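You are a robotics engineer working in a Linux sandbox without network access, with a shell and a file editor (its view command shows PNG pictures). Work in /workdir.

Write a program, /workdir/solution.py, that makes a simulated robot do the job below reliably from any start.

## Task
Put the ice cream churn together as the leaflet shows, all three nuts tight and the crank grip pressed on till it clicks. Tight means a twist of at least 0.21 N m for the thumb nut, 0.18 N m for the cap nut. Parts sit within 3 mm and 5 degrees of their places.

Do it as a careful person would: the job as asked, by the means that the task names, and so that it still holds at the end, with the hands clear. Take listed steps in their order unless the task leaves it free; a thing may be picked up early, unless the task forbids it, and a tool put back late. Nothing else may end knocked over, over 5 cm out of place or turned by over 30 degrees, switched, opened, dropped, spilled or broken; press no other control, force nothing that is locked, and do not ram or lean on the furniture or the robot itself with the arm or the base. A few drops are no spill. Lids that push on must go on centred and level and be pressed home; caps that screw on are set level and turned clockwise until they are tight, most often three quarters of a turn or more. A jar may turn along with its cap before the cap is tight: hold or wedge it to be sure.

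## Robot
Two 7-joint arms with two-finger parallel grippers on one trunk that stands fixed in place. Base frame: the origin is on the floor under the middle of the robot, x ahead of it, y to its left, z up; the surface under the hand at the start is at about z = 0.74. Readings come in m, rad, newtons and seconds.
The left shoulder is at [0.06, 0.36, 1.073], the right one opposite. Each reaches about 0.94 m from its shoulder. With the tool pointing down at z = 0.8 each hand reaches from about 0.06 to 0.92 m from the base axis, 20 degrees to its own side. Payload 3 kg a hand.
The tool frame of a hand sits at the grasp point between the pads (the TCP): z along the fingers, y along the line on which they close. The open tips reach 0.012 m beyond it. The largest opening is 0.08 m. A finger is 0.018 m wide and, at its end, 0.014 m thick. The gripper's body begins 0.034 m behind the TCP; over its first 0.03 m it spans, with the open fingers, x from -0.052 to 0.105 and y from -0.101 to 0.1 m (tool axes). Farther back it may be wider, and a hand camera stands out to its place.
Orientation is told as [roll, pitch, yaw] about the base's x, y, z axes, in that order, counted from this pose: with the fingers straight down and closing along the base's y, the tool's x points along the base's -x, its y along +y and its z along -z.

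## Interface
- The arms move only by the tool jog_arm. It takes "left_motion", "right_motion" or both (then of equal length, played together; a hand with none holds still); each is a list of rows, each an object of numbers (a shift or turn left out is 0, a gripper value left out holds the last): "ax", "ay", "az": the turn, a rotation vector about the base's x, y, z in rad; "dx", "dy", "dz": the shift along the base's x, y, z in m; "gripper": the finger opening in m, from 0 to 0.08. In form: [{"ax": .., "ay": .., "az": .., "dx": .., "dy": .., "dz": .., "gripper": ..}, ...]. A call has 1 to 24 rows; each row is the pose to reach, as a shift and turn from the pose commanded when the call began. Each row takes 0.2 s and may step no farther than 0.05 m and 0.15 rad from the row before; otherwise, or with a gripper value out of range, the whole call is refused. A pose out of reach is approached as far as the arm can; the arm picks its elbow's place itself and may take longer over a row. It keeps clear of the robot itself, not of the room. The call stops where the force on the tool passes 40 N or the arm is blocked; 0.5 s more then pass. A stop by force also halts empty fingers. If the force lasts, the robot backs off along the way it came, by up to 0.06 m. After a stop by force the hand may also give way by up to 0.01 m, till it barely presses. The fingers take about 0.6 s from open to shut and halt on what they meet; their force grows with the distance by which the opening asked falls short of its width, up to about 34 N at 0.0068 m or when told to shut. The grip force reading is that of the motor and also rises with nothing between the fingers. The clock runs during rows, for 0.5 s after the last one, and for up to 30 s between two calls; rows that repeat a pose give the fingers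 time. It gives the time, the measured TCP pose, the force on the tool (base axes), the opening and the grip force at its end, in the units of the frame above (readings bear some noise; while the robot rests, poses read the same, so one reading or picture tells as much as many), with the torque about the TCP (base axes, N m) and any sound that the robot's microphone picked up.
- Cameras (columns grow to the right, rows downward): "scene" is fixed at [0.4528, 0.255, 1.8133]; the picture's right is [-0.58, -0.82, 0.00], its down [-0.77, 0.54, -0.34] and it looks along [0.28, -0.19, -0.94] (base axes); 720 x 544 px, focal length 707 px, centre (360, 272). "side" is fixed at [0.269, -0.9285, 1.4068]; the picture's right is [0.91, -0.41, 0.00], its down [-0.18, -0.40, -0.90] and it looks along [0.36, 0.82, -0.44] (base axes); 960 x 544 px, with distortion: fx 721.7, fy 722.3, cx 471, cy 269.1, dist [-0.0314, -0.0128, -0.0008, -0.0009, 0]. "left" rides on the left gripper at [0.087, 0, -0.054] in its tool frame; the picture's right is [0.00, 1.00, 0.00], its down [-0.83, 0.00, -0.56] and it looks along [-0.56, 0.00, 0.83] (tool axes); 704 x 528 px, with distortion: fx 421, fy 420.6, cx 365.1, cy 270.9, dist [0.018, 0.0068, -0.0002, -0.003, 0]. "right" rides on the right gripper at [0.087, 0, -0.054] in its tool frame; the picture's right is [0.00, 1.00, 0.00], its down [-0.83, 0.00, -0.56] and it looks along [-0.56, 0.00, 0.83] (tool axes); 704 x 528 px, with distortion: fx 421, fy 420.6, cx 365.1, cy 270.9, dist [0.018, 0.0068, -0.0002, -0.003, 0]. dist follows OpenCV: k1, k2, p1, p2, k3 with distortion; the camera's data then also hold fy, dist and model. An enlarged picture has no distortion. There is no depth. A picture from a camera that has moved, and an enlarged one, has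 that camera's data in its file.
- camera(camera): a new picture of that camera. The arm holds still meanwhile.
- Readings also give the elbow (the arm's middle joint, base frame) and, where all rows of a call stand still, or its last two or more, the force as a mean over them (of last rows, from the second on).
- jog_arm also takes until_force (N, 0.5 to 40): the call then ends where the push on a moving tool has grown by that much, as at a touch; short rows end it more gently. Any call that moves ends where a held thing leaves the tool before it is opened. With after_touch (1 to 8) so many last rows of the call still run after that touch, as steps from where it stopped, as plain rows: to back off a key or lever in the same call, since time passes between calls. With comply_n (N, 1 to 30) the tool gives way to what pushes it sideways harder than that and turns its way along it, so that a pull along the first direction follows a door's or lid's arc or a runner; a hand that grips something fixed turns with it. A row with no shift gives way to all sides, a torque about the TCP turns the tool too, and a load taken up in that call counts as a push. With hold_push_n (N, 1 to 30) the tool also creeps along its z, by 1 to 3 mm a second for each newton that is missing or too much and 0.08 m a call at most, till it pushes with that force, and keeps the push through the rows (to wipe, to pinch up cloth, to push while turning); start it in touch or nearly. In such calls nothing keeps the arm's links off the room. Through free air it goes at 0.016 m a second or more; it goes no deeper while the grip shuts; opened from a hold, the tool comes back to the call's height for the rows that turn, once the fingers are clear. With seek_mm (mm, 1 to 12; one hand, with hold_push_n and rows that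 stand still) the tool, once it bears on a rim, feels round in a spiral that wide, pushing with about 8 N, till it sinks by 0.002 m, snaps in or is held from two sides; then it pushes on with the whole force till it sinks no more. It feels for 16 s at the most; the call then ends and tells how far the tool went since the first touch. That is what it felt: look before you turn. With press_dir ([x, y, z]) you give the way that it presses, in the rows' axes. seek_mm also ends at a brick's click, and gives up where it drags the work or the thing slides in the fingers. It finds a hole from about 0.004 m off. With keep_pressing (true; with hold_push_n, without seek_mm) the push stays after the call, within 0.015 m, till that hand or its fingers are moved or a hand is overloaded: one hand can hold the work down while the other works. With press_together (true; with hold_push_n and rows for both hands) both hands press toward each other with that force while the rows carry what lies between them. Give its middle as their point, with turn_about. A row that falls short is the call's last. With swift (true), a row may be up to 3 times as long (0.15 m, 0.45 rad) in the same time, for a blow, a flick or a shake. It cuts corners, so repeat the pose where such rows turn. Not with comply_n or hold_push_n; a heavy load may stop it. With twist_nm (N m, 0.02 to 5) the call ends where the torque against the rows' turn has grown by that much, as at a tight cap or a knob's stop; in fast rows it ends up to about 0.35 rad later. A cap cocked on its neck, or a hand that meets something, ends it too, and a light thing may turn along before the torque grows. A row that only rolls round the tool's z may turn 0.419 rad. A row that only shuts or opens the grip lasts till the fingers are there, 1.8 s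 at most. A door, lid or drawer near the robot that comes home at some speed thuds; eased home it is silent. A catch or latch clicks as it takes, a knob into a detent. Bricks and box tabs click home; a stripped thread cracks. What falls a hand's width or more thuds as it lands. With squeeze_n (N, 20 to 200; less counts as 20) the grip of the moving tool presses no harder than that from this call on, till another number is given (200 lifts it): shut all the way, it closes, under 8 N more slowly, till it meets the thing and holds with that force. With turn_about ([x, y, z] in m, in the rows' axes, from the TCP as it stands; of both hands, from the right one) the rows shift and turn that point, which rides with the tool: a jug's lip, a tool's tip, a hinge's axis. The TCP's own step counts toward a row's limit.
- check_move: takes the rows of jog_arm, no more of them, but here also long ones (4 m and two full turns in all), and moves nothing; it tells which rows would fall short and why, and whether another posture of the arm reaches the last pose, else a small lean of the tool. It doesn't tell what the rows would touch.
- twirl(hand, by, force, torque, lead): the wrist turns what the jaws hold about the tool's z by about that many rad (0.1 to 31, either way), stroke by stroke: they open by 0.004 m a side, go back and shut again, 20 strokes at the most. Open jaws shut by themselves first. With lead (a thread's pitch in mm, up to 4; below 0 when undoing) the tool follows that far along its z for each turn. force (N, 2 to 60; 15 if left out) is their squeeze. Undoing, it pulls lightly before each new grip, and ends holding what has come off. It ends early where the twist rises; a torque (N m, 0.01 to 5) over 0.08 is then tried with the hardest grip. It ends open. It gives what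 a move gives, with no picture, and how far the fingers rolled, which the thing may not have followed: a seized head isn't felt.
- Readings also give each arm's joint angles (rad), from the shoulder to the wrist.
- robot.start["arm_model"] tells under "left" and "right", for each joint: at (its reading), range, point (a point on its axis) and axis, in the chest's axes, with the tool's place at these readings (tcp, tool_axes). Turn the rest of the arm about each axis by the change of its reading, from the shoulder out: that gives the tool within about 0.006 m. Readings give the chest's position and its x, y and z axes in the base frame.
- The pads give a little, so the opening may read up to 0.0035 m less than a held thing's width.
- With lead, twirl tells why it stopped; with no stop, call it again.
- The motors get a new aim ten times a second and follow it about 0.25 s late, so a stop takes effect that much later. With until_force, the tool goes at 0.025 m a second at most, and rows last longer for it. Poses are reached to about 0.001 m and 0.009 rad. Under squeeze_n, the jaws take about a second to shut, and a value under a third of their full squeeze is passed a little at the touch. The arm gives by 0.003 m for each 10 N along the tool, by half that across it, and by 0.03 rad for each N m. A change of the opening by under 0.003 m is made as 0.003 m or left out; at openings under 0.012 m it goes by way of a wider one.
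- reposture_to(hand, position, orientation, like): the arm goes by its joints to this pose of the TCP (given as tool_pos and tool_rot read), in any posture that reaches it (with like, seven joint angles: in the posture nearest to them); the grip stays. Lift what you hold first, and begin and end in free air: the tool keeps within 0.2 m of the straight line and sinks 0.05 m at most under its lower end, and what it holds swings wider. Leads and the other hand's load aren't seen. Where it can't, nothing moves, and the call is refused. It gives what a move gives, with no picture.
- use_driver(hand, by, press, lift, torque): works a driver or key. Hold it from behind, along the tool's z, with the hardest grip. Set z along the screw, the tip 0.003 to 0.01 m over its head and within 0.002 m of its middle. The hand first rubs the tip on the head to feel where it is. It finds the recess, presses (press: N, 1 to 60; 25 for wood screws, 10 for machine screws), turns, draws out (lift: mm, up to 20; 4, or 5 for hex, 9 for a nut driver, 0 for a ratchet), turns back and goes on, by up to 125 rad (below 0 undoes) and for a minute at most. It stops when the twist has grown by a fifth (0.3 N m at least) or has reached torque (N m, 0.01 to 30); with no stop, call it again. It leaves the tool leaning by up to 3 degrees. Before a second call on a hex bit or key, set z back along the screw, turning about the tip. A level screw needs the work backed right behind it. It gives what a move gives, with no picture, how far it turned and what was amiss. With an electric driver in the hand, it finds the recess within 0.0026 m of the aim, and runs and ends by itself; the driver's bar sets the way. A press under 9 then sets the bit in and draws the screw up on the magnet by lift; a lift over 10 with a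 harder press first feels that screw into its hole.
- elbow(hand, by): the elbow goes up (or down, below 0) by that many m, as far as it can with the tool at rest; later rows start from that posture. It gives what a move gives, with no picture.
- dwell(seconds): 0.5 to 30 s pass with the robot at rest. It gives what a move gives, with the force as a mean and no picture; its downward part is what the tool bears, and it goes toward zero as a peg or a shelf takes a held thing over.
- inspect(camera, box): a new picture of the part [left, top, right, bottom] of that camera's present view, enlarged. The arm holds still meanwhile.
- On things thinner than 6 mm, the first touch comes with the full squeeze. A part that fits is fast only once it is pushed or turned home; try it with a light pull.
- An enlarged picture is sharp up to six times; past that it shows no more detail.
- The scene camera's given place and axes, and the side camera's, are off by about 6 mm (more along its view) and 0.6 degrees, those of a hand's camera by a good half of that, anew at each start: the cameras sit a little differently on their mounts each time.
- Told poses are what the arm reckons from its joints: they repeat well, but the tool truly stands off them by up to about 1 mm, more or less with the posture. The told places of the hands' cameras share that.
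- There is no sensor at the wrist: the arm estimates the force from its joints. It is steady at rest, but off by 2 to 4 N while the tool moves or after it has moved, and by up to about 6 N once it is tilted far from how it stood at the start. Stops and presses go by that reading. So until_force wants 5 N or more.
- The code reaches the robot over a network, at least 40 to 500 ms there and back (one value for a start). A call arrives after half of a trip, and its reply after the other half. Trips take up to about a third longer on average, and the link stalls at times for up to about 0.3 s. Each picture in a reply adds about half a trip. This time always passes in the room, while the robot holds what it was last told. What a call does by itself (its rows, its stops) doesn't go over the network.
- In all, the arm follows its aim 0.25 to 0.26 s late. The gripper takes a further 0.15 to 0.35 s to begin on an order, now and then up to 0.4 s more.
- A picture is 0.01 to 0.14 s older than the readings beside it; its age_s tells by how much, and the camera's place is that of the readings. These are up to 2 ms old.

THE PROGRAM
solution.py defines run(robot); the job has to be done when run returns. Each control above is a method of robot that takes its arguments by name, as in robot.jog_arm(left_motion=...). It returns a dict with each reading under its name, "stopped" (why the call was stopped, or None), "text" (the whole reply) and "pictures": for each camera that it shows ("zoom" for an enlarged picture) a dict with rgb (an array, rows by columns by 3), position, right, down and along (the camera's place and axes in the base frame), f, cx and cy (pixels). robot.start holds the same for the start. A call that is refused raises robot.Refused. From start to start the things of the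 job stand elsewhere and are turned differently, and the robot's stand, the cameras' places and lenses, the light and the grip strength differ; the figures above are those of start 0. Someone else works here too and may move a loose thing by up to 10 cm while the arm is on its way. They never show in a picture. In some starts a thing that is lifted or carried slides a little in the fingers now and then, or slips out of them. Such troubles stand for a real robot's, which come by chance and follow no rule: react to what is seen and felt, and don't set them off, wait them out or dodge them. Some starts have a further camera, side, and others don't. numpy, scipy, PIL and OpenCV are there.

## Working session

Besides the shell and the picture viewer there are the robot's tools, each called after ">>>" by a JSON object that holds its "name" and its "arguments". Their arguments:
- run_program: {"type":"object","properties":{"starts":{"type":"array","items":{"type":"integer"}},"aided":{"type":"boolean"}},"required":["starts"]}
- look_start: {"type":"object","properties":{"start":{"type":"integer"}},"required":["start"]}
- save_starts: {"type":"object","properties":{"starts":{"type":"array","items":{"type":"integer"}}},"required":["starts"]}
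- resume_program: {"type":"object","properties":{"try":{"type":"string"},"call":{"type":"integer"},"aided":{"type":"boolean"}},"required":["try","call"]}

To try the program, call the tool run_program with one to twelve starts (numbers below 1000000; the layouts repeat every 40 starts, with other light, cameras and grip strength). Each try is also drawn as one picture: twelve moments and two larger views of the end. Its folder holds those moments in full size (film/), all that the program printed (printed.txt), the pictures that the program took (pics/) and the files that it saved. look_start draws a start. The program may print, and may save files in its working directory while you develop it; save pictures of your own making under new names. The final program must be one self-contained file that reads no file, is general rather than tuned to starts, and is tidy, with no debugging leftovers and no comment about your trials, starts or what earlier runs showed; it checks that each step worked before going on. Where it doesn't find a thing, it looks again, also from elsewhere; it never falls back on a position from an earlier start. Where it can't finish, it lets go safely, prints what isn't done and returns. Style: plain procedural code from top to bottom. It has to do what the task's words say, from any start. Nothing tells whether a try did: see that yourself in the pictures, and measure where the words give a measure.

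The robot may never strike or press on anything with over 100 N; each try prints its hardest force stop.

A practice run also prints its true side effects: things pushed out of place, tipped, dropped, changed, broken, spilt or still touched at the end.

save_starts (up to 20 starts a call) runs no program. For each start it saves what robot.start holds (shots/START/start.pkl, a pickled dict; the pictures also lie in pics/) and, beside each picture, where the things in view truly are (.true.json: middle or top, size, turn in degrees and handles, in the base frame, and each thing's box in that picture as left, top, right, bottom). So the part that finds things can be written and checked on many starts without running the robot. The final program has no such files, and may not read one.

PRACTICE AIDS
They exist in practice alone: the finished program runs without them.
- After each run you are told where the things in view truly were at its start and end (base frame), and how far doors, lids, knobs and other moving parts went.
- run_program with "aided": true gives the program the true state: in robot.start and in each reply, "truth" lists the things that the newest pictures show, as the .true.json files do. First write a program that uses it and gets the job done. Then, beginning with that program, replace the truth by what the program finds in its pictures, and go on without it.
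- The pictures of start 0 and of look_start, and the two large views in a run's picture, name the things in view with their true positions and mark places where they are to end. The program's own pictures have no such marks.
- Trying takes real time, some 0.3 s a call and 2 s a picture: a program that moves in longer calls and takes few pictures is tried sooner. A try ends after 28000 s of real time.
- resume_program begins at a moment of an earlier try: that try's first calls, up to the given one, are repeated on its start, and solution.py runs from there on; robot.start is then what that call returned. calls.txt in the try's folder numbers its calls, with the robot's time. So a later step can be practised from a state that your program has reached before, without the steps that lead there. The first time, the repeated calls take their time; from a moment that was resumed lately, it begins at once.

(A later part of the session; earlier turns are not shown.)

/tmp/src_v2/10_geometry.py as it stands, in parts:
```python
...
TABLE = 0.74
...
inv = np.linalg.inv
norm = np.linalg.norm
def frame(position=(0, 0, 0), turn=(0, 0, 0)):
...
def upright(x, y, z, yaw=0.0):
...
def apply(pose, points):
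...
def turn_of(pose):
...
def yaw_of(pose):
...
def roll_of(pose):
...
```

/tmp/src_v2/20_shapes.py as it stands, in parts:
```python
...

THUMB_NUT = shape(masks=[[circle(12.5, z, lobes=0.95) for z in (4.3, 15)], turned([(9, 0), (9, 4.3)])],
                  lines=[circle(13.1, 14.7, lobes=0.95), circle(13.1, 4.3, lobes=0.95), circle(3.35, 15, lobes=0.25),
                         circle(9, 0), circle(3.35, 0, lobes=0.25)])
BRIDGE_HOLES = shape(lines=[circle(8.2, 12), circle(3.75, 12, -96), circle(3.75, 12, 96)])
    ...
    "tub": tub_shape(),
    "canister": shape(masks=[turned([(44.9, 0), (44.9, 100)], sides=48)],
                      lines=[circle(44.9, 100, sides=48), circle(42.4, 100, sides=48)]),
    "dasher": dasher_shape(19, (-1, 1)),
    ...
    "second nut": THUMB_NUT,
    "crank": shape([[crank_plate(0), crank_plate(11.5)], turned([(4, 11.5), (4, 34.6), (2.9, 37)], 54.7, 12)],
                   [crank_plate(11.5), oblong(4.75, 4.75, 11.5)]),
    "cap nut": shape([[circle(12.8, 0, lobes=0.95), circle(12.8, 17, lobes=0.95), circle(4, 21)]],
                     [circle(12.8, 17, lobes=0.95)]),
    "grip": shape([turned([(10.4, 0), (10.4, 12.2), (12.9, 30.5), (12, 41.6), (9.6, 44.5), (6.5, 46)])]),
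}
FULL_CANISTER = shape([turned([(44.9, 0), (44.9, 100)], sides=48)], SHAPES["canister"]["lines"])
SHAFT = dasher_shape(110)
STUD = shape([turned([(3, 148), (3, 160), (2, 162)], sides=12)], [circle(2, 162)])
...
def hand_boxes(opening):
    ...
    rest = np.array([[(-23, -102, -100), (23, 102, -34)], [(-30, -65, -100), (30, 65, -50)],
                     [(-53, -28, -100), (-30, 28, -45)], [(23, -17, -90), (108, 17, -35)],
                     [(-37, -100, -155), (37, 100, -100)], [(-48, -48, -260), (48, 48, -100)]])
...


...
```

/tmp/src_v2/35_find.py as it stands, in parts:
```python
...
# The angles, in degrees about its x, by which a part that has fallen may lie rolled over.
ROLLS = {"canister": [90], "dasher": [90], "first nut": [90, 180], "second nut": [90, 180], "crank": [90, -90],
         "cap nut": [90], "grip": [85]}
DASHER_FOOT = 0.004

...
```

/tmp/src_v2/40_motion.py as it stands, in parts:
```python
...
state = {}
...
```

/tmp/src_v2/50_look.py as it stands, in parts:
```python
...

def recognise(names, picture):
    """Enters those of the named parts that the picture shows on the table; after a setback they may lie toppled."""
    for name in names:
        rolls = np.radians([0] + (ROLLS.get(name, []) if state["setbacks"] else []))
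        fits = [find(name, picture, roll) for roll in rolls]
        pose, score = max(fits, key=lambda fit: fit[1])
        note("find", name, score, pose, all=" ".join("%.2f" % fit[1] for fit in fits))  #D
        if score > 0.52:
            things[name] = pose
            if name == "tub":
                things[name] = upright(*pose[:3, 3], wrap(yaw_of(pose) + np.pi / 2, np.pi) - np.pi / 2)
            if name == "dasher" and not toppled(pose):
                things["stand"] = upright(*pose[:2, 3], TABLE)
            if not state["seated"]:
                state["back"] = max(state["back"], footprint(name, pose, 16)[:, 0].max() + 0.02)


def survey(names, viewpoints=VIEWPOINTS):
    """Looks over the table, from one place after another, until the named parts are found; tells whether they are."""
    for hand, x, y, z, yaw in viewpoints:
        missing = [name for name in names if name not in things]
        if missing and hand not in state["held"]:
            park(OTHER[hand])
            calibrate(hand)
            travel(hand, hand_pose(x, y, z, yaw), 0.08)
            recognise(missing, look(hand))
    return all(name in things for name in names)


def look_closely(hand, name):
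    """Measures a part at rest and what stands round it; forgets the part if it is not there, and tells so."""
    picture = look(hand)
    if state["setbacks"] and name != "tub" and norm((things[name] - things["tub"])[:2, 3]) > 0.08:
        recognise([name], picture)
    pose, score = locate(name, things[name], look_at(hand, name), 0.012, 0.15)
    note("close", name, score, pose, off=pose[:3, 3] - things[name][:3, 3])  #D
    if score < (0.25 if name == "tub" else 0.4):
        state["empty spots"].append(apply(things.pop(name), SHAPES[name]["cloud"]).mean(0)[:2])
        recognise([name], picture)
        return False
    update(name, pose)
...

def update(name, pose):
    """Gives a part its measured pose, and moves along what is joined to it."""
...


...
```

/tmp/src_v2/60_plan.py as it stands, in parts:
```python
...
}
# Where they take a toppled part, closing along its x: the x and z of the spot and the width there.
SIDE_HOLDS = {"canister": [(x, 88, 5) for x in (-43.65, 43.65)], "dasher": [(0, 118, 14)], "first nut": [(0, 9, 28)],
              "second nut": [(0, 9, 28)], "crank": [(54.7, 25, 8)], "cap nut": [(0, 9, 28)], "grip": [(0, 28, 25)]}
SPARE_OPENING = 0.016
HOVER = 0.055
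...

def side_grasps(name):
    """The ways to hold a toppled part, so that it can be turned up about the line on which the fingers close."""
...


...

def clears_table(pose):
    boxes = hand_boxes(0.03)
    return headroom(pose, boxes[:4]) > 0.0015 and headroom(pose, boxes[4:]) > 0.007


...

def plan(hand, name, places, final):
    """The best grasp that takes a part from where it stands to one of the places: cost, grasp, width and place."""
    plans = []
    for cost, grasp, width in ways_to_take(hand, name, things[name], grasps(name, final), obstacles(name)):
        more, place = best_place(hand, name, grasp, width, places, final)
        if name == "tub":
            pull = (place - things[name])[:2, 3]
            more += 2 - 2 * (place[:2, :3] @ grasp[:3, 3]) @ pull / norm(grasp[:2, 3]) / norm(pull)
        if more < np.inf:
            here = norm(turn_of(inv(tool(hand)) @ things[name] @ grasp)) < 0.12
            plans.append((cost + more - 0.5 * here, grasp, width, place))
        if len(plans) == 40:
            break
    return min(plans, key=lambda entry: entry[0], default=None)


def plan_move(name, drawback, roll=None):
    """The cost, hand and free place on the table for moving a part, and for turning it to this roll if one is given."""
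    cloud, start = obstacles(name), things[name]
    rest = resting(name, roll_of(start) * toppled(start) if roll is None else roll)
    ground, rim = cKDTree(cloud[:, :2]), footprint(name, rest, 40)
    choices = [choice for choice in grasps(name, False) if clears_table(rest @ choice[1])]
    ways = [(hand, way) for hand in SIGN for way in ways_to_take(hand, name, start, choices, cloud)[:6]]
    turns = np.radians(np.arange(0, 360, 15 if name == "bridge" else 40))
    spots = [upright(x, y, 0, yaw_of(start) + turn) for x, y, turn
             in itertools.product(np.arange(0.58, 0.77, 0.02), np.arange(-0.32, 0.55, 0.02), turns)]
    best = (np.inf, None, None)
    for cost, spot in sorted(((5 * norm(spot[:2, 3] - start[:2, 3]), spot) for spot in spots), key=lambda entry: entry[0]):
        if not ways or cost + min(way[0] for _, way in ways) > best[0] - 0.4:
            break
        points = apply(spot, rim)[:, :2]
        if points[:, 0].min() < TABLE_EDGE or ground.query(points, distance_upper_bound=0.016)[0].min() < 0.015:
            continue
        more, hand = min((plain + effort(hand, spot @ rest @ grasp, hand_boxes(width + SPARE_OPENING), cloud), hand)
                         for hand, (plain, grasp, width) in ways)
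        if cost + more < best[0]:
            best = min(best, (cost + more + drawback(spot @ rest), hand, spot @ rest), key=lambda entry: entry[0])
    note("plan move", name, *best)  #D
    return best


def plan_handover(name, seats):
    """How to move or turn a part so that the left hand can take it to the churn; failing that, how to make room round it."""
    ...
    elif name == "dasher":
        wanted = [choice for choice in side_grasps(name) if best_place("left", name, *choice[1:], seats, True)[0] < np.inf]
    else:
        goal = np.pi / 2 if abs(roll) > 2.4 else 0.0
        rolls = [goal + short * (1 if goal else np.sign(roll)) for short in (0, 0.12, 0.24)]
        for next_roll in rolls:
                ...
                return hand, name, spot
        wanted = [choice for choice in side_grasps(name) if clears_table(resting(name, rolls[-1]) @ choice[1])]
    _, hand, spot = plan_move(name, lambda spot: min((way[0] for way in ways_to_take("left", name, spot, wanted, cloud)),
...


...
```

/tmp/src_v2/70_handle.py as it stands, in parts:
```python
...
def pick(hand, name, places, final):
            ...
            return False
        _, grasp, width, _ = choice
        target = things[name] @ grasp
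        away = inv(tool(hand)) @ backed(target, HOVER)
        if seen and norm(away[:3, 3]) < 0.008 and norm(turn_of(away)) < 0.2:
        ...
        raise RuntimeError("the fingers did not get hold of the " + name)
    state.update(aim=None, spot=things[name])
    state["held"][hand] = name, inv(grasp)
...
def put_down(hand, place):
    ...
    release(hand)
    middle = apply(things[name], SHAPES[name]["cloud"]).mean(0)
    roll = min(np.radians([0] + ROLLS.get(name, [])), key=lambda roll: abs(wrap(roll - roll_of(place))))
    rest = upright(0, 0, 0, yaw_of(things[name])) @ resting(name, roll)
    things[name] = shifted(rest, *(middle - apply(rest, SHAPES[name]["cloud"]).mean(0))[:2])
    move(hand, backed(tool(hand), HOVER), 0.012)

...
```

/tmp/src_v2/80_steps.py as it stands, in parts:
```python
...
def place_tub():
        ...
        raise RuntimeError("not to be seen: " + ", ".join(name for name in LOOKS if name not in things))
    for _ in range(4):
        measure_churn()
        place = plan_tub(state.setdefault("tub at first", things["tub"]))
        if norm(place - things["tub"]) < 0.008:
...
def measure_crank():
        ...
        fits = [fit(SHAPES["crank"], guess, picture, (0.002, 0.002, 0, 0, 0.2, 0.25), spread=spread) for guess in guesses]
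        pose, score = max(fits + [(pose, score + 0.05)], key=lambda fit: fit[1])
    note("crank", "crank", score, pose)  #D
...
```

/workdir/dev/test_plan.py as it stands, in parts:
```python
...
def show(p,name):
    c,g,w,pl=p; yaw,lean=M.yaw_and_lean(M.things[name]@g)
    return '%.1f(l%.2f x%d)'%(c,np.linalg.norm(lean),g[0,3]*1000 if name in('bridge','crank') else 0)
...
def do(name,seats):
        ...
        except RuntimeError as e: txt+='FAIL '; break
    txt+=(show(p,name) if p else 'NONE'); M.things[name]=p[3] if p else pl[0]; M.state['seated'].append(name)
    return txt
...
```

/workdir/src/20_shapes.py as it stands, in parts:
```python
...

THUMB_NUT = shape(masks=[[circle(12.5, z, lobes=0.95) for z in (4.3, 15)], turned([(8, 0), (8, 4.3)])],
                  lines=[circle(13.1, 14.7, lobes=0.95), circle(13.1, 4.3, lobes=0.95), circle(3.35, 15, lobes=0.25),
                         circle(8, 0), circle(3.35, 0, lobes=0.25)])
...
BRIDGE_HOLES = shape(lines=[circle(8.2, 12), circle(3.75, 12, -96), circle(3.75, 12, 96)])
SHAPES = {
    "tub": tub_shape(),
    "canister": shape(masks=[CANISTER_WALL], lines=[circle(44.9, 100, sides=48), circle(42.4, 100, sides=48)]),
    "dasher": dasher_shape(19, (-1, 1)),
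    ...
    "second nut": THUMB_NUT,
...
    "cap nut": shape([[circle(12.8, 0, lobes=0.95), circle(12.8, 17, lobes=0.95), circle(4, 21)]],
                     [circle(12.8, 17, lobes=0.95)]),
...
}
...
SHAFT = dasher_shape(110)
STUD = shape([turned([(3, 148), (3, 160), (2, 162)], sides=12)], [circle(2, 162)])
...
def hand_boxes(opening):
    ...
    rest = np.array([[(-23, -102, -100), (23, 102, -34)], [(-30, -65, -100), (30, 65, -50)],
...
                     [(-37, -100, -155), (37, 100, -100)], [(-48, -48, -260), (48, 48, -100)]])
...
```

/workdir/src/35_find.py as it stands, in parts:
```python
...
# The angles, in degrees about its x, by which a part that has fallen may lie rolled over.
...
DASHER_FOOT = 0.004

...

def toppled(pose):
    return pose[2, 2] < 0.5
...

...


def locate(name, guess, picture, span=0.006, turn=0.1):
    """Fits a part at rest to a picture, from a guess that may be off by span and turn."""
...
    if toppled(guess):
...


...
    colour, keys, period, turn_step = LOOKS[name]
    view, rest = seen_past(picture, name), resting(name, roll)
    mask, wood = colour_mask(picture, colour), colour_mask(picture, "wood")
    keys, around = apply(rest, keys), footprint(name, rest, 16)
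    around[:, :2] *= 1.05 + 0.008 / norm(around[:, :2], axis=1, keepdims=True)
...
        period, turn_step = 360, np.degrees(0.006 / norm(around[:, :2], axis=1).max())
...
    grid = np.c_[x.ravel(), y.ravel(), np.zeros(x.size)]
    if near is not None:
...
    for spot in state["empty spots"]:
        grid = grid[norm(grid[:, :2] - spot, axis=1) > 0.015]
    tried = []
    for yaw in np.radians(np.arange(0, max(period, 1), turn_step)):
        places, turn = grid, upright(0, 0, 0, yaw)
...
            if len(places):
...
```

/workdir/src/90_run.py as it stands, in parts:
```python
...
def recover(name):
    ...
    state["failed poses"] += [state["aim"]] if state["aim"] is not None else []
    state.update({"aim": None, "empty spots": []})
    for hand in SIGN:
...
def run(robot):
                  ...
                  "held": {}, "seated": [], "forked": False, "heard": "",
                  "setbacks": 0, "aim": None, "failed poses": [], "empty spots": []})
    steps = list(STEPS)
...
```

View /workdir/pics/m.png

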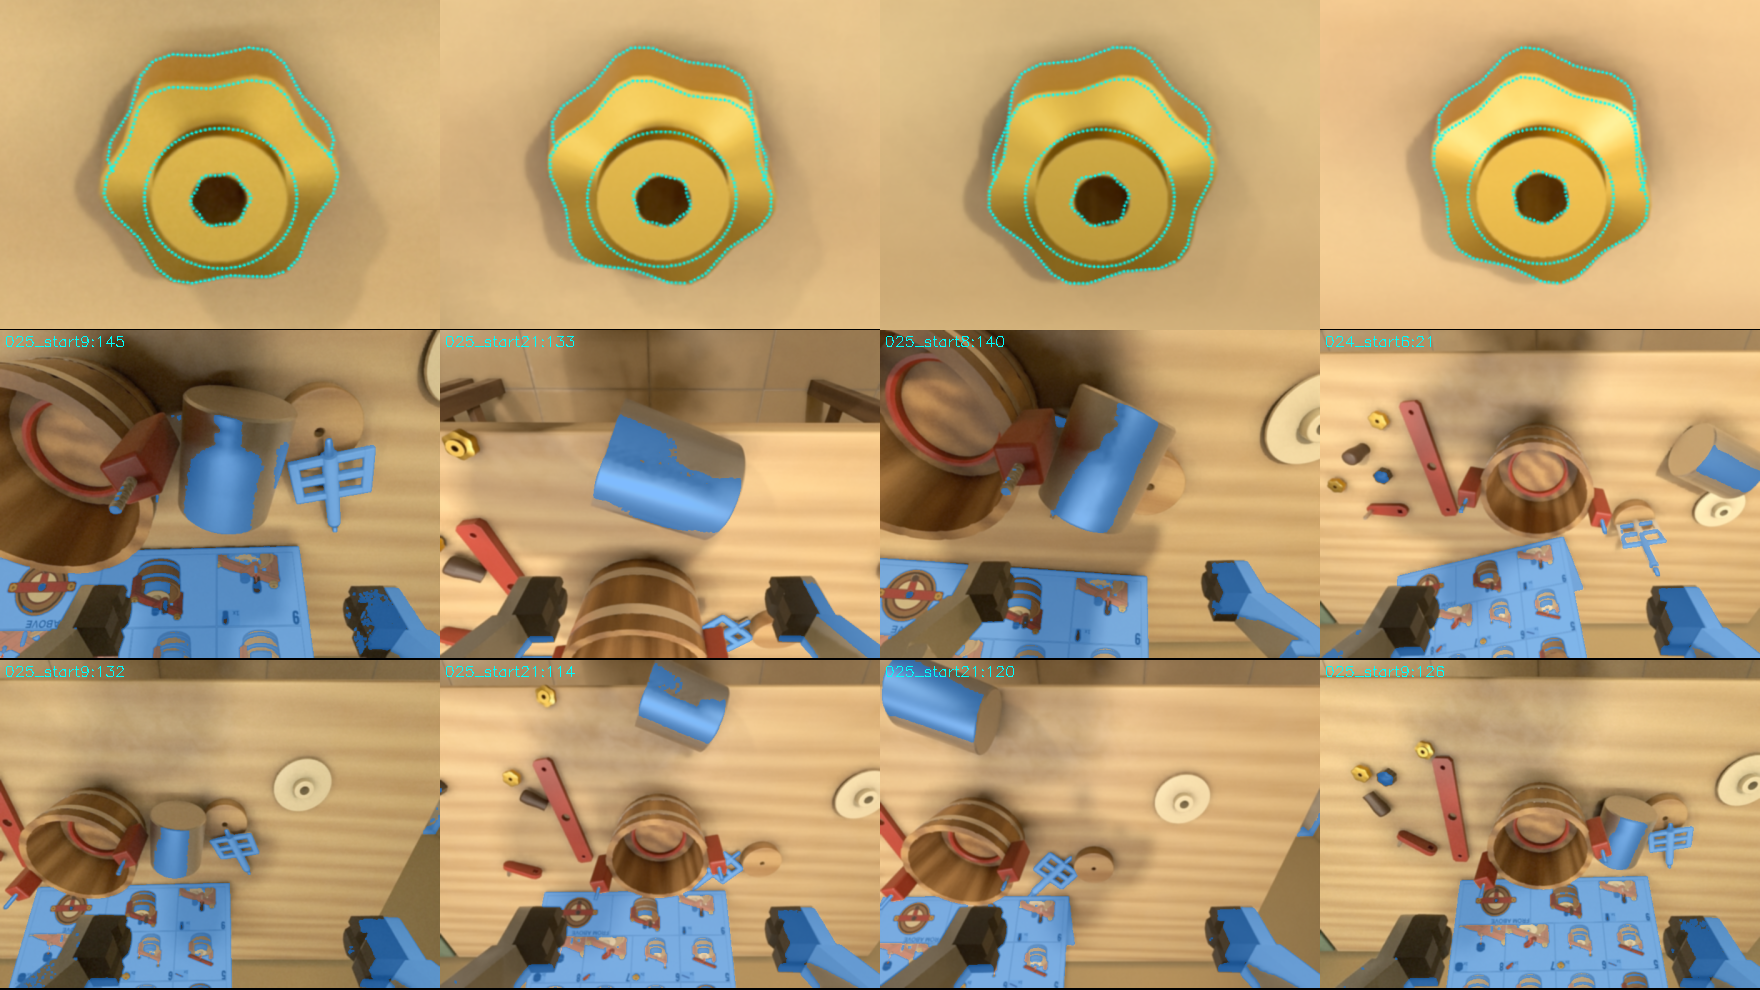

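```bash
cd /workdir && cp -r src /tmp/src_v2 && python3 - <<'E'
import re
def sub(f,a,b,n=1):
    s=open('src/'+f).read(); assert s.count(a)>=1,(f,a); assert n==0 or s.count(a)==n,(f,a,s.count(a)); open('src/'+f,'w').write(s.replace(a,b))
# shapes
sub('20_shapes.py','turned([(9, 0), (9, 4.3)])','turned([(8, 0), (8, 4.3)])')
sub('20_shapes.py','circle(9, 0), circle(3.35, 0, lobes=0.25)','circle(8, 0), circle(3.35, 0, lobes=0.25)')
sub('20_shapes.py','''    "crank": shape([[crank_plate(0), crank_plate(11.5)], turned([(4, 11.5), (4, 34.6), (2.9, 37)], 54.7, 12)],
                   [crank_plate(11.5), oblong(4.75, 4.75, 11.5)]),''','''    "crank": shape([CRANK_PLATE, CRANK_PIN], [crank_plate(11.5), oblong(4.75, 4.75, 11.5), oblong(4.75, 4.75, 0)]),''')
sub('20_shapes.py','''    "grip": shape([turned([(10.4, 0), (10.4, 12.2), (12.9, 30.5), (12, 41.6), (9.6, 44.5), (6.5, 46)])]),''',
 '''    "grip": shape([turned([(10.4, 0), (10.4, 16)]), turned([(9.8, 8), (12.9, 30.5), (12, 41.6), (9.6, 44.5), (6.5, 46)])]),''')
sub('20_shapes.py','''BRIDGE_HOLES =''','''CRANK_PLATE = [crank_plate(0), crank_plate(11.5)]
CRANK_PIN = turned([(4, 11.5), (4, 34.6), (2.9, 37)], 54.7, 12)
CANISTER_WALL = turned([(44.9, 0), (44.9, 100)], sides=48)
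BRIDGE_HOLES =''')
sub('20_shapes.py','''shape(masks=[turned([(44.9, 0), (44.9, 100)], sides=48)],
                      lines=[circle(44.9, 100, sides=48), circle(42.4, 100, sides=48)]),''','''shape(masks=[CANISTER_WALL], lines=[circle(44.9, 100, sides=48), circle(42.4, 100, sides=48)]),''')
sub('20_shapes.py','''FULL_CANISTER = shape([turned([(44.9, 0), (44.9, 100)], sides=48)], SHAPES["canister"]["lines"])
''','''FULL_CANISTER = shape([CANISTER_WALL], SHAPES["canister"]["lines"] + CANISTER_WALL[:1])
COLLAR = dict(THUMB_NUT, lines=[circle(8, 0)])
# The details that tell which way round a toppled part lies.
TELLTALES = {"canister": shape(masks=[CANISTER_WALL], lines=[circle(42.4, 100, sides=48)]), "first nut": COLLAR,
             "second nut": COLLAR, "crank": shape([CRANK_PIN], masks=[CRANK_PLATE])}
''')
sub('20_shapes.py','''[(-53, -28, -100), (-30, 28, -45)], [(23, -17, -90), (108, 17, -35)],''','''[(-53, -28, -100), (-30, 28, -45)], [(23, -17, -90), (94, 17, -34)], [(94, -17, -90), (108, 17, -46)],''')
# find
sub('35_find.py','''ROLLS = {"canister": [90], "dasher": [90], "first nut": [90, 180], "second nut": [90, 180], "crank": [90, -90],
         "cap nut": [90], "grip": [85]}
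''','''ROLLS = {"canister": [90, -90], "dasher": [90], "first nut": [90, 180], "second nut": [90, 180], "crank": [90, -90],
         "cap nut": [90], "grip": [87]}
PROPPED_ROLLS = {"dasher": [79, 103]}
''')
s=open('src/35_find.py').read()
i=s.index('def locate'); s=s[:i]+'''def middle_of(name, pose):
    return apply(pose, SHAPES[name]["cloud"]).mean(0)


def locate(name, guess, picture, span=0.006, turn=0.1):
    """Fits a part at rest to a picture, from a guess that may be off by span and turn."""
    spans, basis, view = np.array([span, span, 0, 0, 0, turn if LOOKS[name][2] else 0]), guess, seen_past(picture, name)
    if toppled(guess):
        spans[5], basis = turn, upright(*middle_of(name, guess), yaw_of(guess))
    spread = spans / 2
    if toppled(guess) and name in ("dasher", "crank"):
        spread[2:5] = 0.001, 0.03, 0.05
    pose, score = fit(outline(name, guess), guess, view, spans, max(span / 8, 0.001), basis, spread)
    if toppled(pose) and name in TELLTALES and len(edges(TELLTALES[name], pose, view)[0]) > 60:
        score += 0.4 * (refine(TELLTALES[name], pose, view, [0.0003] * 3 + [0] * 3)[1] - 0.55)
    return pose, score


def find(name, picture, roll, near=None):
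    """Searches the table in a picture, or only near a spot, for a part that rests with this roll; gives a pose and a score."""
    colour, keys, period, turn_step = LOOKS[name]
    view, rest = seen_past(picture, name), resting(name, roll)
    mask, wood = colour_mask(picture, colour), colour_mask(picture, "wood")
    keys, around = apply(rest, keys), footprint(name, rest, 16)
    around[:, :2] *= 1.05 + 0.008 / norm(around[:, :2], axis=1, keepdims=True)
    farthest, least_wood = 1.0, 0.45
    if abs(rest[2, 2]) < 0.5:
        period, turn_step = 360, np.degrees(0.006 / norm(around[:, :2], axis=1).max())
        if name == "canister":
            keys, period, farthest, least_wood = points_mm(*[(0, y, 820) for y in (-8, 8, -24, 24)]), 180, 0.88, 0.3
    x, y = np.meshgrid(np.arange(0.52, farthest, 0.004), np.arange(-0.42, 0.68, 0.004))
    grid = np.c_[x.ravel(), y.ravel(), np.zeros(x.size)]
    if near is not None:
        grid = grid[norm(grid[:, :2] - near[:2], axis=1) < 0.04]
    for spot in state["empty spots"]:
        grid = grid[norm(grid[:, :2] - spot, axis=1) > 0.015]
    tried = []
    for yaw in np.radians(np.arange(0, max(period, 1), turn_step)):
        places, turn = grid, upright(0, 0, 0, yaw)
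        for image, points, least in ((mask, keys[:2], 0.4), (mask, keys, 0.72), (wood, around, least_wood)):
            if len(places):
                places = places[sample(image, project(picture, places[:, None] + apply(turn, points))).mean(1) > least]
        for solids, pose in view["blockers"]:
            middles = apply(inv(pose), places + apply(turn, keys).mean(0))
            places = places[~hidden(middles, apply(inv(pose), picture["camera"][:3, 3]), solids)]
        tiles = np.floor(places[:, :2] / 0.04) @ (1, 100)
        for tile in np.unique(tiles):
            candidates = np.tile(turn @ rest, (np.sum(tiles == tile), 1, 1))
            candidates[:, :3, 3] += places[tiles == tile]
            merit = search(outline(name, rest), candidates[len(candidates) // 2], view, candidates, 0.004)
            tried.append((merit.max(), candidates[merit.argmax()]))
    tried.sort(key=lambda entry: -entry[0])
    fits = [locate(name, pose, picture, 0.005, np.radians(turn_step)) for _, pose in tried[:8]]
    fits = [(pose, score * edges(outline(name, pose), pose, view)[2]) for pose, score in fits]
    return best_fit(fits)


def best_fit(fits):
    return max(fits, key=lambda entry: entry[1], default=(None, 0.0))
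'''
open('src/35_find.py','w').write(s)
E
sed -i "s/rolls=\[0\]+M.ROLLS\[name\];/rolls=[0]+M.ROLLS[name]+M.PROPPED_ROLLS.get(name,[]);/; s/ok=e<5/ok=e<10/" dev/test_topple.py
(python3 dev/test_topple.py zoom 0 3 8 9 12 21 > /tmp/v.txt 2>&1 & sleep 1; python3 dev/test_topple.py over 0 3 8 9 12 21 > /tmp/o.txt 2>&1; wait); cat /tmp/v.txt | tr '\n' ';'; echo; echo; cat /tmp/o.txt | tr '\n' ';'
```

```text
0 120 thumb nut 0.69/0.47/0.89 e1 t180;0 123 thumb nut 0.69/0.44/0.90 e1 t180;0 126 grip 0.31/0.78 e1 t87;0 130 dasher 0.21/0.70/0.38/0.37 e2 t90 6s;3 113 grip 0.32/0.72 e2 t87;3 116 thumb nut 0.70/0.38/0.91 e1 t180;3 120 dasher 0.22/0.63/0.40/0.36 e1 t90 9s;8 125 thumb nut 0.71/0.38/0.94 e2 t180;8 128 crank 0.37/0.49/0.81 e3 t90;8 131 thumb nut 0.70/0.38/0.93 e1 t180;8 134 grip 0.21/0.75 e1 t87;8 138 dasher 0.13/0.10/0.08/0.09 e25 t90 miss;8 141 canister 0.00/0.48/0.65 e7 t76;9 136 grip 0.27/0.87 e2 t87;9 139 crank 0.34/0.48/0.82 e2 t90;9 142 thumb nut 0.72/0.39/0.92 e2 t180;9 146 canister 0.00/0.43/0.44 e1 t90;9 149 dasher 0.20/0.25/0.34/0.51 e1 t104 7s;12 127 cap nut 0.38/0.64 e4 t90;12 130 thumb nut 0.70/0.38/0.93 e0 t180;12 133 crank 0.34/0.49/0.86 e1 t90;12 137 grip 0.36/0.72 e2 t87;12 140 dasher 0.23/0.63/0.37/0.34 e2 t90 6s;21 124 crank 0.38/0.52/0.84 e1 t90;21 127 grip 0.25/0.83 e1 t87;21 130 thumb nut 0.68/0.40/0.91 e1 t180;21 134 canister 0.00/0.40/0.58 e5 t90;21 137 dasher 0.14/0.68/0.37/0.34 e2 t90 8s;

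0 119 thumb nut 0.64/0.45/0.85 e1 t180;0 122 thumb nut 0.71/0.39/0.84 e1 t180;0 125 grip 0.26/0.68 e1 t87;0 129 dasher 0.32/0.63/0.36/0.33 e2 t90 10s;3 112 grip 0.36/0.70 e2 t87;3 115 thumb nut 0.76/0.47/0.89 e1 t180;3 119 dasher 0.27/0.63/0.44/0.37 e2 t90 17s;8 124 thumb nut 0.66/0.43/0.90 e1 t180;8 127 crank 0.37/0.42/0.76 e3 t90;8 130 thumb nut 0.66/0.48/0.86 e1 t180;8 133 grip 0.30/0.75 e2 t87;8 137 dasher 0.23/0.17/0.21/0.20 e154 t90 miss 10s;8 140 canister 0.28/0.42/0.61 e7 t76;9 135 grip 0.54/0.75 e2 t87;9 138 crank 0.34/0.41/0.75 e1 t90;9 141 thumb nut 0.82/0.36/0.84 e2 t180;9 145 canister 0.29/0.47/0.60 e1 t90;9 148 dasher 0.34/0.28/0.36/0.49 e2 t104 13s;12 126 cap nut 0.41/0.70 e4 t90;12 129 thumb nut 0.67/0.40/0.85 e1 t180;12 132 crank 0.40/0.42/0.69 e1 t90;12 136 grip 0.31/0.60 e3 t87;12 139 dasher 0.28/0.59/0.42/0.38 e2 t90 8s;21 123 crank 0.39/0.42/0.68 e1 t90;21 126 grip 0.31/0.65 e1 t87;21 129 thumb nut 0.59/0.64/0.80 e1 t180;21 133 canister 0.00/0.64/0.83 e1 t90;21 136 dasher 0.35/0.58/0.40/0.35 e2 t90 10s;
```

```bash
cd /workdir && python3 - <<'E'
def sub(f,a,b,n=1):
    s=open('src/'+f).read(); assert s.count(a)>=1,(f,a); assert n==0 or s.count(a)==n,(f,a,s.count(a)); open('src/'+f,'w').write(s.replace(a,b))
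def cut(f,a,b,new):
    s=open('src/'+f).read(); i=s.index(a); j=s.index(b,i); open('src/'+f,'w').write(s[:i]+new+s[j:])
sub('35_find.py','''def toppled(pose):''','''def nearest_roll(name, pose):
    return min(np.radians([0] + ROLLS.get(name, [])), key=lambda roll: abs(wrap(roll - roll_of(pose))))


def likely_rolls(name):
    """The rolls with which a part may rest now: after a setback it may have toppled."""
    return np.radians([0] + (ROLLS.get(name, []) + PROPPED_ROLLS.get(name, []) if state["setbacks"] else []))


def toppled(pose):''')
cut('50_look.py','def recognise','def update','''def recognise(names, picture):
    """Enters those of the named parts that the picture shows on the table."""
    for name in names:
        fits = [find(name, picture, roll) for roll in likely_rolls(name)]
        pose, score = best_fit(fits)
        note("find", name, score, pose, all=" ".join("%.2f" % fit[1] for fit in fits))  #D
        if score > (0.44 if state["setbacks"] else 0.52):
            things[name] = pose
            if name == "tub":
                things[name] = upright(*pose[:3, 3], wrap(yaw_of(pose) + np.pi / 2, np.pi) - np.pi / 2)
            if name == "dasher" and not toppled(pose) and "lifted" not in state:
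                things["stand"] = upright(*pose[:2, 3], TABLE)


def survey(names, viewpoints=VIEWPOINTS):
    """Looks over the table, from one place after another, until the named parts are found; tells whether they are."""
    for hand, x, y, z, yaw in viewpoints:
        missing = [name for name in names if name not in things]
        if missing and hand not in state["held"]:
            park(OTHER[hand])
            calibrate(hand)
            travel(hand, hand_pose(x, y, z, yaw), 0.08)
            picture = look(hand)
            recognise(missing, picture)
            for name in missing * 3:
                if state["setbacks"] and name in things and name not in ["tub"] + state["examined"] and not examine(name):
                    recognise([name] * (name not in things), picture)
    return all(name in things for name in names)


def examine(name):
    """Looks from close above, past what stands in the way, at what has been taken for a part; tells whether it is that."""
    points, cloud = apply(things[name], SHAPES[name]["cloud"]), obstacles()
    hand = "left" if points[:, 1].mean() > 0 else "right"
    lens, views = state["robot"].start["pictures"][hand], []
    for yaw in (0, 1.0, -1.0):
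        target = within_reach(hand, hand_pose(*points.mean(0)[:2], max(points[:, 2].max() + 0.12, 0.9), yaw))
        while clearance(target, hand_boxes(0.08), cloud) < 0.025:
            target = within_reach(hand, shifted(target, dz=0.02))
        view = seen_past(dict(lens, camera=target @ MOUNT, centre=np.array([lens["cx"], lens["cy"]]), blockers=[]), name)
        views.append((target, edges(outline(name, things[name]), things[name], view)[2] - 0.1 * abs(yaw)))
    park(OTHER[hand])
    calibrate(hand)
    travel(hand, best_fit(views)[0], 0.08)
    return look_closely(hand, name)


def look_closely(hand, name):
    """Measures a part at rest and what stands round it; forgets the part if it is not there, and tells so."""
    picture, guesses, middle = look(hand), [things[name]], middle_of(name, things[name])
    if state["setbacks"] and name != "tub" and not ("tub" in things and norm(middle[:2] - things["tub"][:2, 3]) < 0.08):
        fits = [find(name, picture, roll, middle) for roll in likely_rolls(name)]
        guesses += [pose for pose, score in fits if score > 0.3]
    enlarged = look(hand, np.vstack([apply(guess, SHAPES[name]["cloud"]) for guess in guesses]))
    fits = [locate(name, guess, enlarged, 0.012, 0.15) for guess in guesses]
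    pose, score = best_fit(fits)
    note("close", name, score, pose, off=pose[:3, 3] - things[name][:3, 3], all=" ".join("%.2f" % fit[1] for fit in fits))  #D
    if score < (0.25 if name == "tub" else 0.44):
        del things[name]
        state["empty spots"].append(middle[:2])
        recognise([name], picture)
        return False
    update(name, pose)
    state["examined"].append(name)
    for other in [other for other in things if other in LOOKS and other not in ["tub", name] + state["seated"]]:
        if edges(SHAPES[other], things[other], seen_past(picture, other))[2] > 0.5:
            pose, score = locate(other, things[other], picture, 0.008)
            if score < 0.4 and name != "tub":
                pose, score = find(other, picture, 0)
                score -= 0.15
            note("  near", other, score, pose)  #D
            if score > 0.5:
                update(other, pose)
    return True


''')
sub('50_look.py','''    pose, score = max(fits, key=lambda fit: fit[1])
''','''    pose, score = best_fit(fits)
''',2)
sub('80_steps.py','max(fits + [(pose, score + 0.05)], key=lambda fit: fit[1])','best_fit(fits + [(pose, score + 0.05)])')
sub('80_steps.py','''    for _ in range(4):
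        measure_churn()
        place = plan_tub''','''    state["back"] = max([state["back"]] + [footprint(name, things[name], 16)[:, 0].max() + 0.02 for name in LOOKS])
    for _ in range(4):
        measure_churn()
        place = plan_tub''')
sub('50_look.py',''' and "lifted" not in state:''',''':''') if False else None
sub('50_look.py','''if name == "dasher" and not toppled(pose) and "lifted" not in state:''','''if name == "dasher" and not toppled(pose) and score > 0.6 - 0.6 * ("stand" not in things):''')
# planner
cut('60_plan.py','# Where they take a toppled part','SPARE_OPENING','''# Where they take a toppled part: the x and z of the spot, the width there and the axis along which they close.
NUT_SIDE_HOLDS = [(0, 8, 28, "x"), (0, 7.5, 15, "z")]
SIDE_HOLDS = {
    "canister": [(x, 88, 5, "x") for x in (-43.65, 43.65)],
    "dasher": [(0, 118, 14, "x"), (-22, 50.5, 61, "z"), (22, 50.5, 61, "z")],
    "first nut": NUT_SIDE_HOLDS,
    "second nut": NUT_SIDE_HOLDS,
    "crank": [(54.7, 25, 8, "x"), (25, 5.75, 11.5, "z")],
    "cap nut": [(0, 9, 28, "x"), (0, 10.5, 21, "z")],
    "grip": [(0, 28, 25, "x"), (0, 23, 46, "z")],
}
''')
cut('60_plan.py','def side_grasps','def clears_table','''def side_grasps(name, axes="xz"):
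    """The ways to hold a toppled part; with those that close along its x it can be turned up."""
    found = []
    on_pads = [(0, 2), (0, 6), (0, 9), (-6, 8), (6, 8)]
    for (x, z, width, axis), roll, yaw, (across, along) in itertools.product(
            SIDE_HOLDS[name], np.arange(-39, 40) * 0.08, (-np.pi / 2, np.pi / 2), on_pads):
        spot = frame((x / 1000, 0, z / 1000), (0, np.pi / 2 * (axis == "z"), 0))
        pose = spot @ frame(turn=(roll, 0, 0)) @ hand_pose(0, 0, 0, yaw) @ frame((-across / 1000, 0, -along / 1000))
        if axis in axes and clearance(pose, hand_boxes(width / 1000 + SPARE_OPENING), SHAPES[name]["cloud"]) > 0.003:
            found.append((0.05 * (along + abs(across)) + 0.5 * (axis == "z"), pose, width / 1000))
    return found


def grasps(name, final):
    """The grasps for a part as it rests now; if final, those that serve to put it on the churn."""
    if not toppled(things[name]):
        return upright_grasps(name, final)
    if final:
        return side_grasps(name, "x") if name == "dasher" else []
    return side_grasps(name)


def twins(name):
    """The part's pose, and those that a nut upside down cannot be told from."""
    return [things[name] @ upright(0, 0, 0, turn) for turn in np.arange(6 if things[name][2, 2] < -0.9 else 1) * np.pi / 3]


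''')
cut('60_plan.py','def plan(hand','def plan_handover','''def plan(hand, name, places, final):
    """The best way to take a part from where it rests to one of the places: cost, tool pose, grasp, width and place."""
    plans, choices, cloud = [], grasps(name, final), obstacles(name)
    if len(places) == 1:
        choices = [choice for choice in choices if clears_table(places[0] @ choice[1])]
    for pose in twins(name):
        for cost, grasp, width in ways_to_take(hand, name, pose, choices, cloud)[:120]:
            more, place = best_place(hand, name, grasp, width, places, final)
            if name == "tub":
                pull = (place - pose)[:2, 3]
                more += 2 - 2 * (place[:2, :3] @ grasp[:3, 3]) @ pull / norm(grasp[:2, 3]) / norm(pull)
            here = norm(turn_of(inv(tool(hand)) @ pose @ grasp)) < 0.12
            if more < np.inf:
                plans.append((cost + more - 0.5 * here, pose @ grasp, grasp, width, place))
                if len(plans) % 40 == 0:
                    break
    return min(plans, key=lambda entry: entry[0], default=None)


def plan_move(name, drawback, roll=None):
    """The cost, hand and free place on the table for moving a part, and for turning it to this roll if one is given."""
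    cloud, start = obstacles(name), things[name]
    rest = resting(name, nearest_roll(name, start) if roll is None else roll)
    ground, rim = cKDTree(cloud[:, :2]), footprint(name, rest, 40)
    choices = [choice for choice in grasps(name, False) if clears_table(rest @ choice[1])]
    ways = []
    for hand in SIGN:
        found = [way for pose in twins(name) for way in ways_to_take(hand, name, pose, choices, cloud)]
        ways += [(hand, way) for way in sorted(found, key=lambda way: way[0])[:6]]
    turns = np.radians(np.arange(0, 360, 15 if name == "bridge" else 40))
    nearest = TABLE_EDGE + 0.04 * toppled(start)
    spots = [upright(x, y, 0, yaw_of(start) + turn) for x, y, turn
             in itertools.product(np.arange(0.58, 0.77, 0.02), np.arange(-0.32, 0.55, 0.02), turns)]
    best = (np.inf, None, None)
    for cost, spot in sorted(((5 * norm(spot[:2, 3] - start[:2, 3]), spot) for spot in spots), key=lambda entry: entry[0]):
        if not ways or cost + min(way[0] for _, way in ways) > best[0] - 0.4:
            break
        points = apply(spot, rim)[:, :2]
        if points[:, 0].min() < nearest or ground.query(points, distance_upper_bound=0.016)[0].min() < 0.015:
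            continue
        more, hand = min((plain + effort(hand, spot @ rest @ grasp, hand_boxes(width + SPARE_OPENING), cloud), hand)
                         for hand, (plain, grasp, width) in ways)
        if cost + more < best[0]:
            best = min(best, (cost + more + drawback(spot @ rest), hand, spot @ rest), key=lambda entry: entry[0])
    note("plan move", name, *best)  #D
    return best


''')
sub('60_plan.py','for choice in side_grasps(name) if best_place','for choice in grasps(name, True) if best_place')
sub('60_plan.py','for short in (0, 0.12, 0.24)]','for short in (0, 0.1, 0.2, 0.3) if short < 0.25 or name != "grip"]')
sub('60_plan.py','wanted = [choice for choice in side_grasps(name) if clears_table(resting(name, rolls[-1]) @ choice[1])]',
 'wanted = [choice for choice in side_grasps(name, "x") if clears_table(resting(name, rolls[-1]) @ choice[1])]')
sub('70_handle.py','''        _, grasp, width, _ = choice
        target = things[name] @ grasp
''','''        _, target, grasp, width, _ = choice
''')
sub('70_handle.py','state.update(aim=None, spot=things[name])','state.update(aim=None, spot=target @ inv(grasp))')
sub('70_handle.py','''    middle = apply(things[name], SHAPES[name]["cloud"]).mean(0)
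    roll = min(np.radians([0] + ROLLS.get(name, [])), key=lambda roll: abs(wrap(roll - roll_of(place))))
    rest = upright(0, 0, 0, yaw_of(things[name])) @ resting(name, roll)
    things[name] = shifted(rest, *(middle - apply(rest, SHAPES[name]["cloud"]).mean(0))[:2])
''','''    rest = upright(0, 0, 0, yaw_of(things[name])) @ resting(name, nearest_roll(name, place))
    things[name] = shifted(rest, *(middle_of(name, things[name]) - middle_of(name, rest))[:2])
''')
sub('90_run.py','''state.update({"aim": None, "empty spots": []})''','''state.update({"aim": None, "empty spots": [], "examined": []})''')
sub('90_run.py','''"aim": None, "failed poses": [], "empty spots": []})''','''"aim": None, "failed poses": [], "empty spots": [], "examined": []})''')
E
sed -i 's/c,g,w,pl=p; yaw,lean=M.yaw_and_lean(M.things\[name\]@g)/c,T,g,w,pl=p; yaw,lean=M.yaw_and_lean(T)/; s/p\[3\] if p/p[4] if p/' dev/test_plan.py
cat > dev/test_mc.py <<'E'
"""dev/test_mc.py part count seed: planner on a part toppled at random"""
from test_plan import *
name=sys.argv[1]; rng=np.random.default_rng(int(sys.argv[3])); okn=0
for k in range(int(sys.argv[2])):
    s=int(rng.integers(24)); setup(s); M.state['setbacks']=1
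    for n,seats in SEATS:
        if n==name: break
        M.things[n]=M.things['tub']@seats[0]; M.state['seated'].append(n)
    home=M.things[name][:2,3] if name in('canister','dasher') or rng.random()<.55 else np.array([.68,-.1])
    ground=M.cKDTree(M.obstacles(name)[:,:2])
    while True:
        roll=np.radians(rng.choice(M.ROLLS[name] if 'nut' not in name or name=='cap nut' else [180,180,180,90]))
        T=U(*(home+rng.normal(0,.045 if name in('canister','dasher') else .035,2)),0,rng.uniform(0,6.28))@M.resting(name,roll)
        pts=M.apply(T,M.SHAPES[name]['cloud'])[:,:2]
        if ground.query(pts)[0].min()>.003 and pts[:,0].mean()>.55: break
    M.things[name]=T; t0=time.time(); txt=do(name,seats); okn+='NONE' not in txt
    print(s,'%d,%d y%d r%d'%(*M.middle_of(name,T)[:2]*1000,np.degrees(M.yaw_of(T)),np.degrees(roll)),'%.0fs'%(time.time()-t0),txt.replace(' x0',''),flush=True)
print(name,okn,'of',k+1)
E
cd dev; (timeout 560 python3 test_mc.py 'second nut' 10 1 > /tmp/a.txt 2>&1 & timeout 560 python3 test_mc.py crank 12 1 > /tmp/b.txt 2>&1; wait); cat /tmp/a.txt /tmp/b.txt | cut -c1-200
```

```text
11 691,-145 y112 r180 12s second R2.5(l0.82)>672,-117 r107 R0.7(l0.19)>665,-104 r89 R0.9(l0.85)>677,-99 r17 0.4(l0.00)
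20 700,-87 y9 r180 46s second R1.1(l0.26)>640,0 r180 L1.0(l0.82)>632,0 r107 R1.3(l0.43)>627,-62 r89 L1.4(l0.85)>617,-58 r17 0.0(l0.00)
20 651,-213 y109 r90 10s second R0.5(l0.05)>647,-220 r89 R1.0(l0.85)>657,-218 r17 R0.0(l0.00)>600,-179 r0 0.2(l0.00)
2 676,-166 y94 r180 10s second R1.0(l0.82)>672,-160 r107 R0.1(l0.05)>666,-156 r89 L0.8(l0.85)>679,-157 r17 R0.0(l0.00)>660,-119 r0 0.4(l0.00)
0 671,-21 y-13 r90 10s second R1.0(l0.05)>626,-75 r89 L0.8(l0.85)>637,-78 r17 0.2(l0.00)
2 672,-131 y-11 r180 3s second L0.9(l0.82)>676,-133 r107 R1.3(l0.85)>678,-117 r17 0.8(l0.00)
10 624,-159 y-139 r180 3s second R1.0(l0.82)>625,-165 r107 R0.7(l0.85)>621,-182 r17 0.7(l0.00)
18 581,-183 y22 r90 1s second R1.0(l0.85)>618,-177 r17 0.5(l0.00)
10 656,-102 y-57 r180 11s second L0.9(l0.82)>657,-92 r107 R0.5(l0.43)>646,-76 r89 L0.8(l0.85)>657,-78 r17 -0.3(l0.00)
13 577,-72 y-65 r180 8s second L0.9(l0.82)>617,-72 r107 L0.2(l0.05)>623,-33 r89 L0.8(l0.85)>617,-18 r17 -0.3(l0.00)
second nut 10 of 10
11 687,-113 y112 r-90 2s crank R2.4(l0.45 x54)>679,-139 r-5 L1.8(l0.00 x54)>660,-99 r0 0.5(l0.00)
20 729,-73 y9 r90 4s crank R2.5(l0.45 x54)>659,-59 r5 R0.1(l0.00)>680,-39 r0 0.5(l0.00)
20 860,-72 y109 r-90 2s crank FAIL NONE
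2 799,-71 y94 r90 6s crank R2.9(l0.11 x24)>718,-138 r89 L0.9(l0.45 x54)>699,-160 r5 R0.2(l0.00)>640,-119 r0 0.5(l0.00)
0 861,-80 y-135 r-90 9s crank R2.6(l0.45 x28)>677,-215 r-89 R1.0(l0.45 x54)>699,-219 r-5 R1.3(l0.00 x54)>620,-159 r0 0.5(l0.00)
10 670,-74 y-169 r-90 2s crank R0.9(l0.45 x54)>699,-59 r-5 L1.4(l0.00 x54)>680,-39 r0 0.6(l0.00)
20 870,-166 y-146 r90 4s crank R1.9(l0.45 x54)>740,-200 r5 R1.7(l0.00 x54)>600,-179 r0 0.4(l0.00)
19 685,-127 y-89 r90 7s crank Rgrip-0.3(l0.00)>760,-300 r0 FAIL NONE
1 714,-56 y68 r90 5s crank R0.9(l0.27 x24)>702,-98 r89 L0.9(l0.45 x54)>699,-100 r5 R0.8(l0.00)>680,-79 r0 0.5(l0.00)
13 826,-218 y-50 r-90 10s crank R1.7(l0.35 x54)>737,-173 r-89 R1.0(l0.45 x54)>759,-159 r-5 R1.3(l0.00 x54)>660,-119 r0 0.6(l0.00)
20 851,-116 y-127 r-90 15s crank R1.7(l0.35 x54)>688,-43 r-89 R1.0(l0.45 x54)>659,-19 r-5 L1.7(l0.00 x54)>620,-19 r0 0.3(l0.00)
6 660,-134 y-129 r-90 15s crank Rgrip2.0(l0.15)>760,-300 r0 R1.1(l0.45 x54)>679,-99 r-5 R1.3(l0.00 x54)>660,-99 r0 0.6(l0.00)
crank 10 of 12
```

```bash
cd /workdir/dev; sed -i 's/headroom(pose, boxes\[4:\]) > 0.007/headroom(pose, boxes[4:]) > 0.005/' ../src/60_plan.py; (timeout 570 sh -c "python3 test_mc.py dasher 12 2;  python3 test_mc.py 'cap nut' 6 2" > /tmp/a.txt 2>&1 & timeout 570 sh -c "python3 test_mc.py canister 12 3; python3 test_mc.py grip 8 4"> /tmp/b.txt 2>&1; wait); cat /tmp/a.txt /tmp/b.txt | cut -c1-170
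```

```text
20 788,271 y72 r90 35s dasher L1.5(l0.05)>624,232 r89 L1.1(l0.21)>624,212 r89 L1.1(l0.21)>624,212 r89 L1.1(l0.21)>624,212 r89 L1.1(l0.21)>624,212 r89 L1.1(l0.21)>624,212 
6 719,376 y-178 r90 0s dasher 2.6(l0.45)
10 801,413 y66 r90 5s dasher L1.3(l0.27)>748,363 r89 2.6(l0.45)
22 690,380 y40 r90 5s dasher L1.4(l0.11)>686,348 r89 3.2(l0.45)
6 742,309 y150 r90 5s dasher FAIL NONE
4 723,313 y111 r90 34s dasher L1.1(l0.03)>663,252 r89 L1.0(l0.21)>663,252 r89 L1.0(l0.21)>663,252 r89 L1.0(l0.21)>663,252 r89 L1.0(l0.21)>663,252 r89 L1.0(l0.21)>663,252 
8 860,448 y-67 r90 0s dasher 4.1(l0.45)
17 846,287 y-70 r90 2s dasher FAIL NONE
20 772,319 y135 r90 7s dasher L1.1(l0.21)>673,263 r89 1.7(l0.85)
23 703,260 y100 r90 33s dasher L1.5(l0.05)>640,163 r89 L0.7(l0.11)>640,123 r89 L0.7(l0.11)>640,123 r89 L0.7(l0.11)>640,123 r89 L0.7(l0.11)>640,123 r89 L0.7(l0.11)>640,123
7 692,430 y-41 r90 0s dasher 2.3(l0.85)
19 713,394 y100 r90 6s dasher L1.3(l0.27)>729,301 r89 2.5(l0.45)
dasher 7 of 12
20 631,-197 y-144 r90 4s cap nu L1.9(l0.45)>638,-199 r11 R-0.3(l0.00)>600,-179 r0 -0.2(l0.00)
6 668,-72 y98 r90 11s cap nu R1.1(l0.21)>619,-110 r89 L1.1(l0.45)>618,-119 r11 -0.2(l0.00)
4 668,-111 y-119 r90 1s cap nu R1.2(l0.45)>678,-118 r11 0.7(l0.00)
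15 682,-99 y-114 r90 3s cap nu L1.2(l0.45)>698,-99 r11 R0.1(l0.00)>680,-99 r0 0.4(l0.00)
9 733,-71 y-39 r90 4s cap nu R1.1(l0.45)>738,-59 r11 R0.0(l0.00)>700,-59 r0 0.3(l0.00)
9 644,-72 y169 r90 1s cap nu L1.8(l0.45)>638,-78 r11 0.0(l0.00)
cap nut 6 of 6
19 563,369 y-150 r90 14s canist Llid1.4(l0.00)>620,-179 r0 FAIL NONE
0 664,319 y-94 r-90 12s canist Ldash-0.2(l0.00)>580,-119 r0 FAIL NONE
18 630,355 y-109 r-90 12s canist Ldash-0.3(l0.00)>640,-119 r0 FAIL NONE
20 636,400 y107 r90 2s canist L1.6(l0.77)>660,380 r0 -0.3(l0.00)
3 606,398 y169 r90 3s canist L0.5(l0.93)>660,300 r0 -0.2(l0.00)
4 586,301 y134 r-90 3s canist L0.6(l0.93)>660,300 r0 -0.3(l0.00)
6 622,369 y74 r90 4s canist FAIL NONE
14 597,361 y-114 r-90 5s canist FAIL NONE
5 568,242 y-43 r90 3s canist L0.5(l0.93)>660,280 r0 -0.3(l0.00)
19 711,359 y172 r90 3s canist L0.8(l0.85)>700,320 r0 0.1(l0.00)
2 570,395 y-46 r90 3s canist L0.6(l0.93)>660,420 r0 -0.3(l0.00)
3 579,384 y-139 r90 14s canist Ldash0.1(l0.00)>580,-119 r0 FAIL NONE
canister 6 of 12
17 797,-203 y-141 r87 7s grip R0.9(l0.88)>760,-219 r0 R-0.3(l0.00)>660,-119 r0 -0.1(l0.00)
22 691,-213 y-46 r87 6s grip R1.1(l0.48)>720,-199 r0 R-0.3(l0.00)>640,-139 r0 -0.1(l0.00)
5 732,-89 y-76 r87 4s grip L0.9(l0.88)>760,-79 r0 R0.0(l0.00)>720,-39 r0 0.3(l0.00)
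13 757,-169 y-25 r87 5s grip R1.1(l0.48)>760,-139 r0 R-0.3(l0.00)>680,-99 r0 0.0(l0.00)
14 654,-121 y-120 r87 3s grip R0.8(l0.88)>680,-139 r0 R-0.3(l0.00)>660,-119 r0 -0.1(l0.00)
4 823,-268 y179 r87 8s grip R1.9(l0.40)>759,-297 r5 R-0.3(l0.00)>620,-159 r0 -0.2(l0.00)
8 585,-203 y-129 r87 3s grip R0.8(l0.88)>620,-219 r0 R-0.3(l0.00)>580,-199 r0 -0.2(l0.00)
23 713,-96 y-25 r87 3s grip R1.1(l0.48)>720,-79 r0 R-0.0(l0.00)>700,-59 r0 -0.2(l0.00)
grip 8 of 8
```

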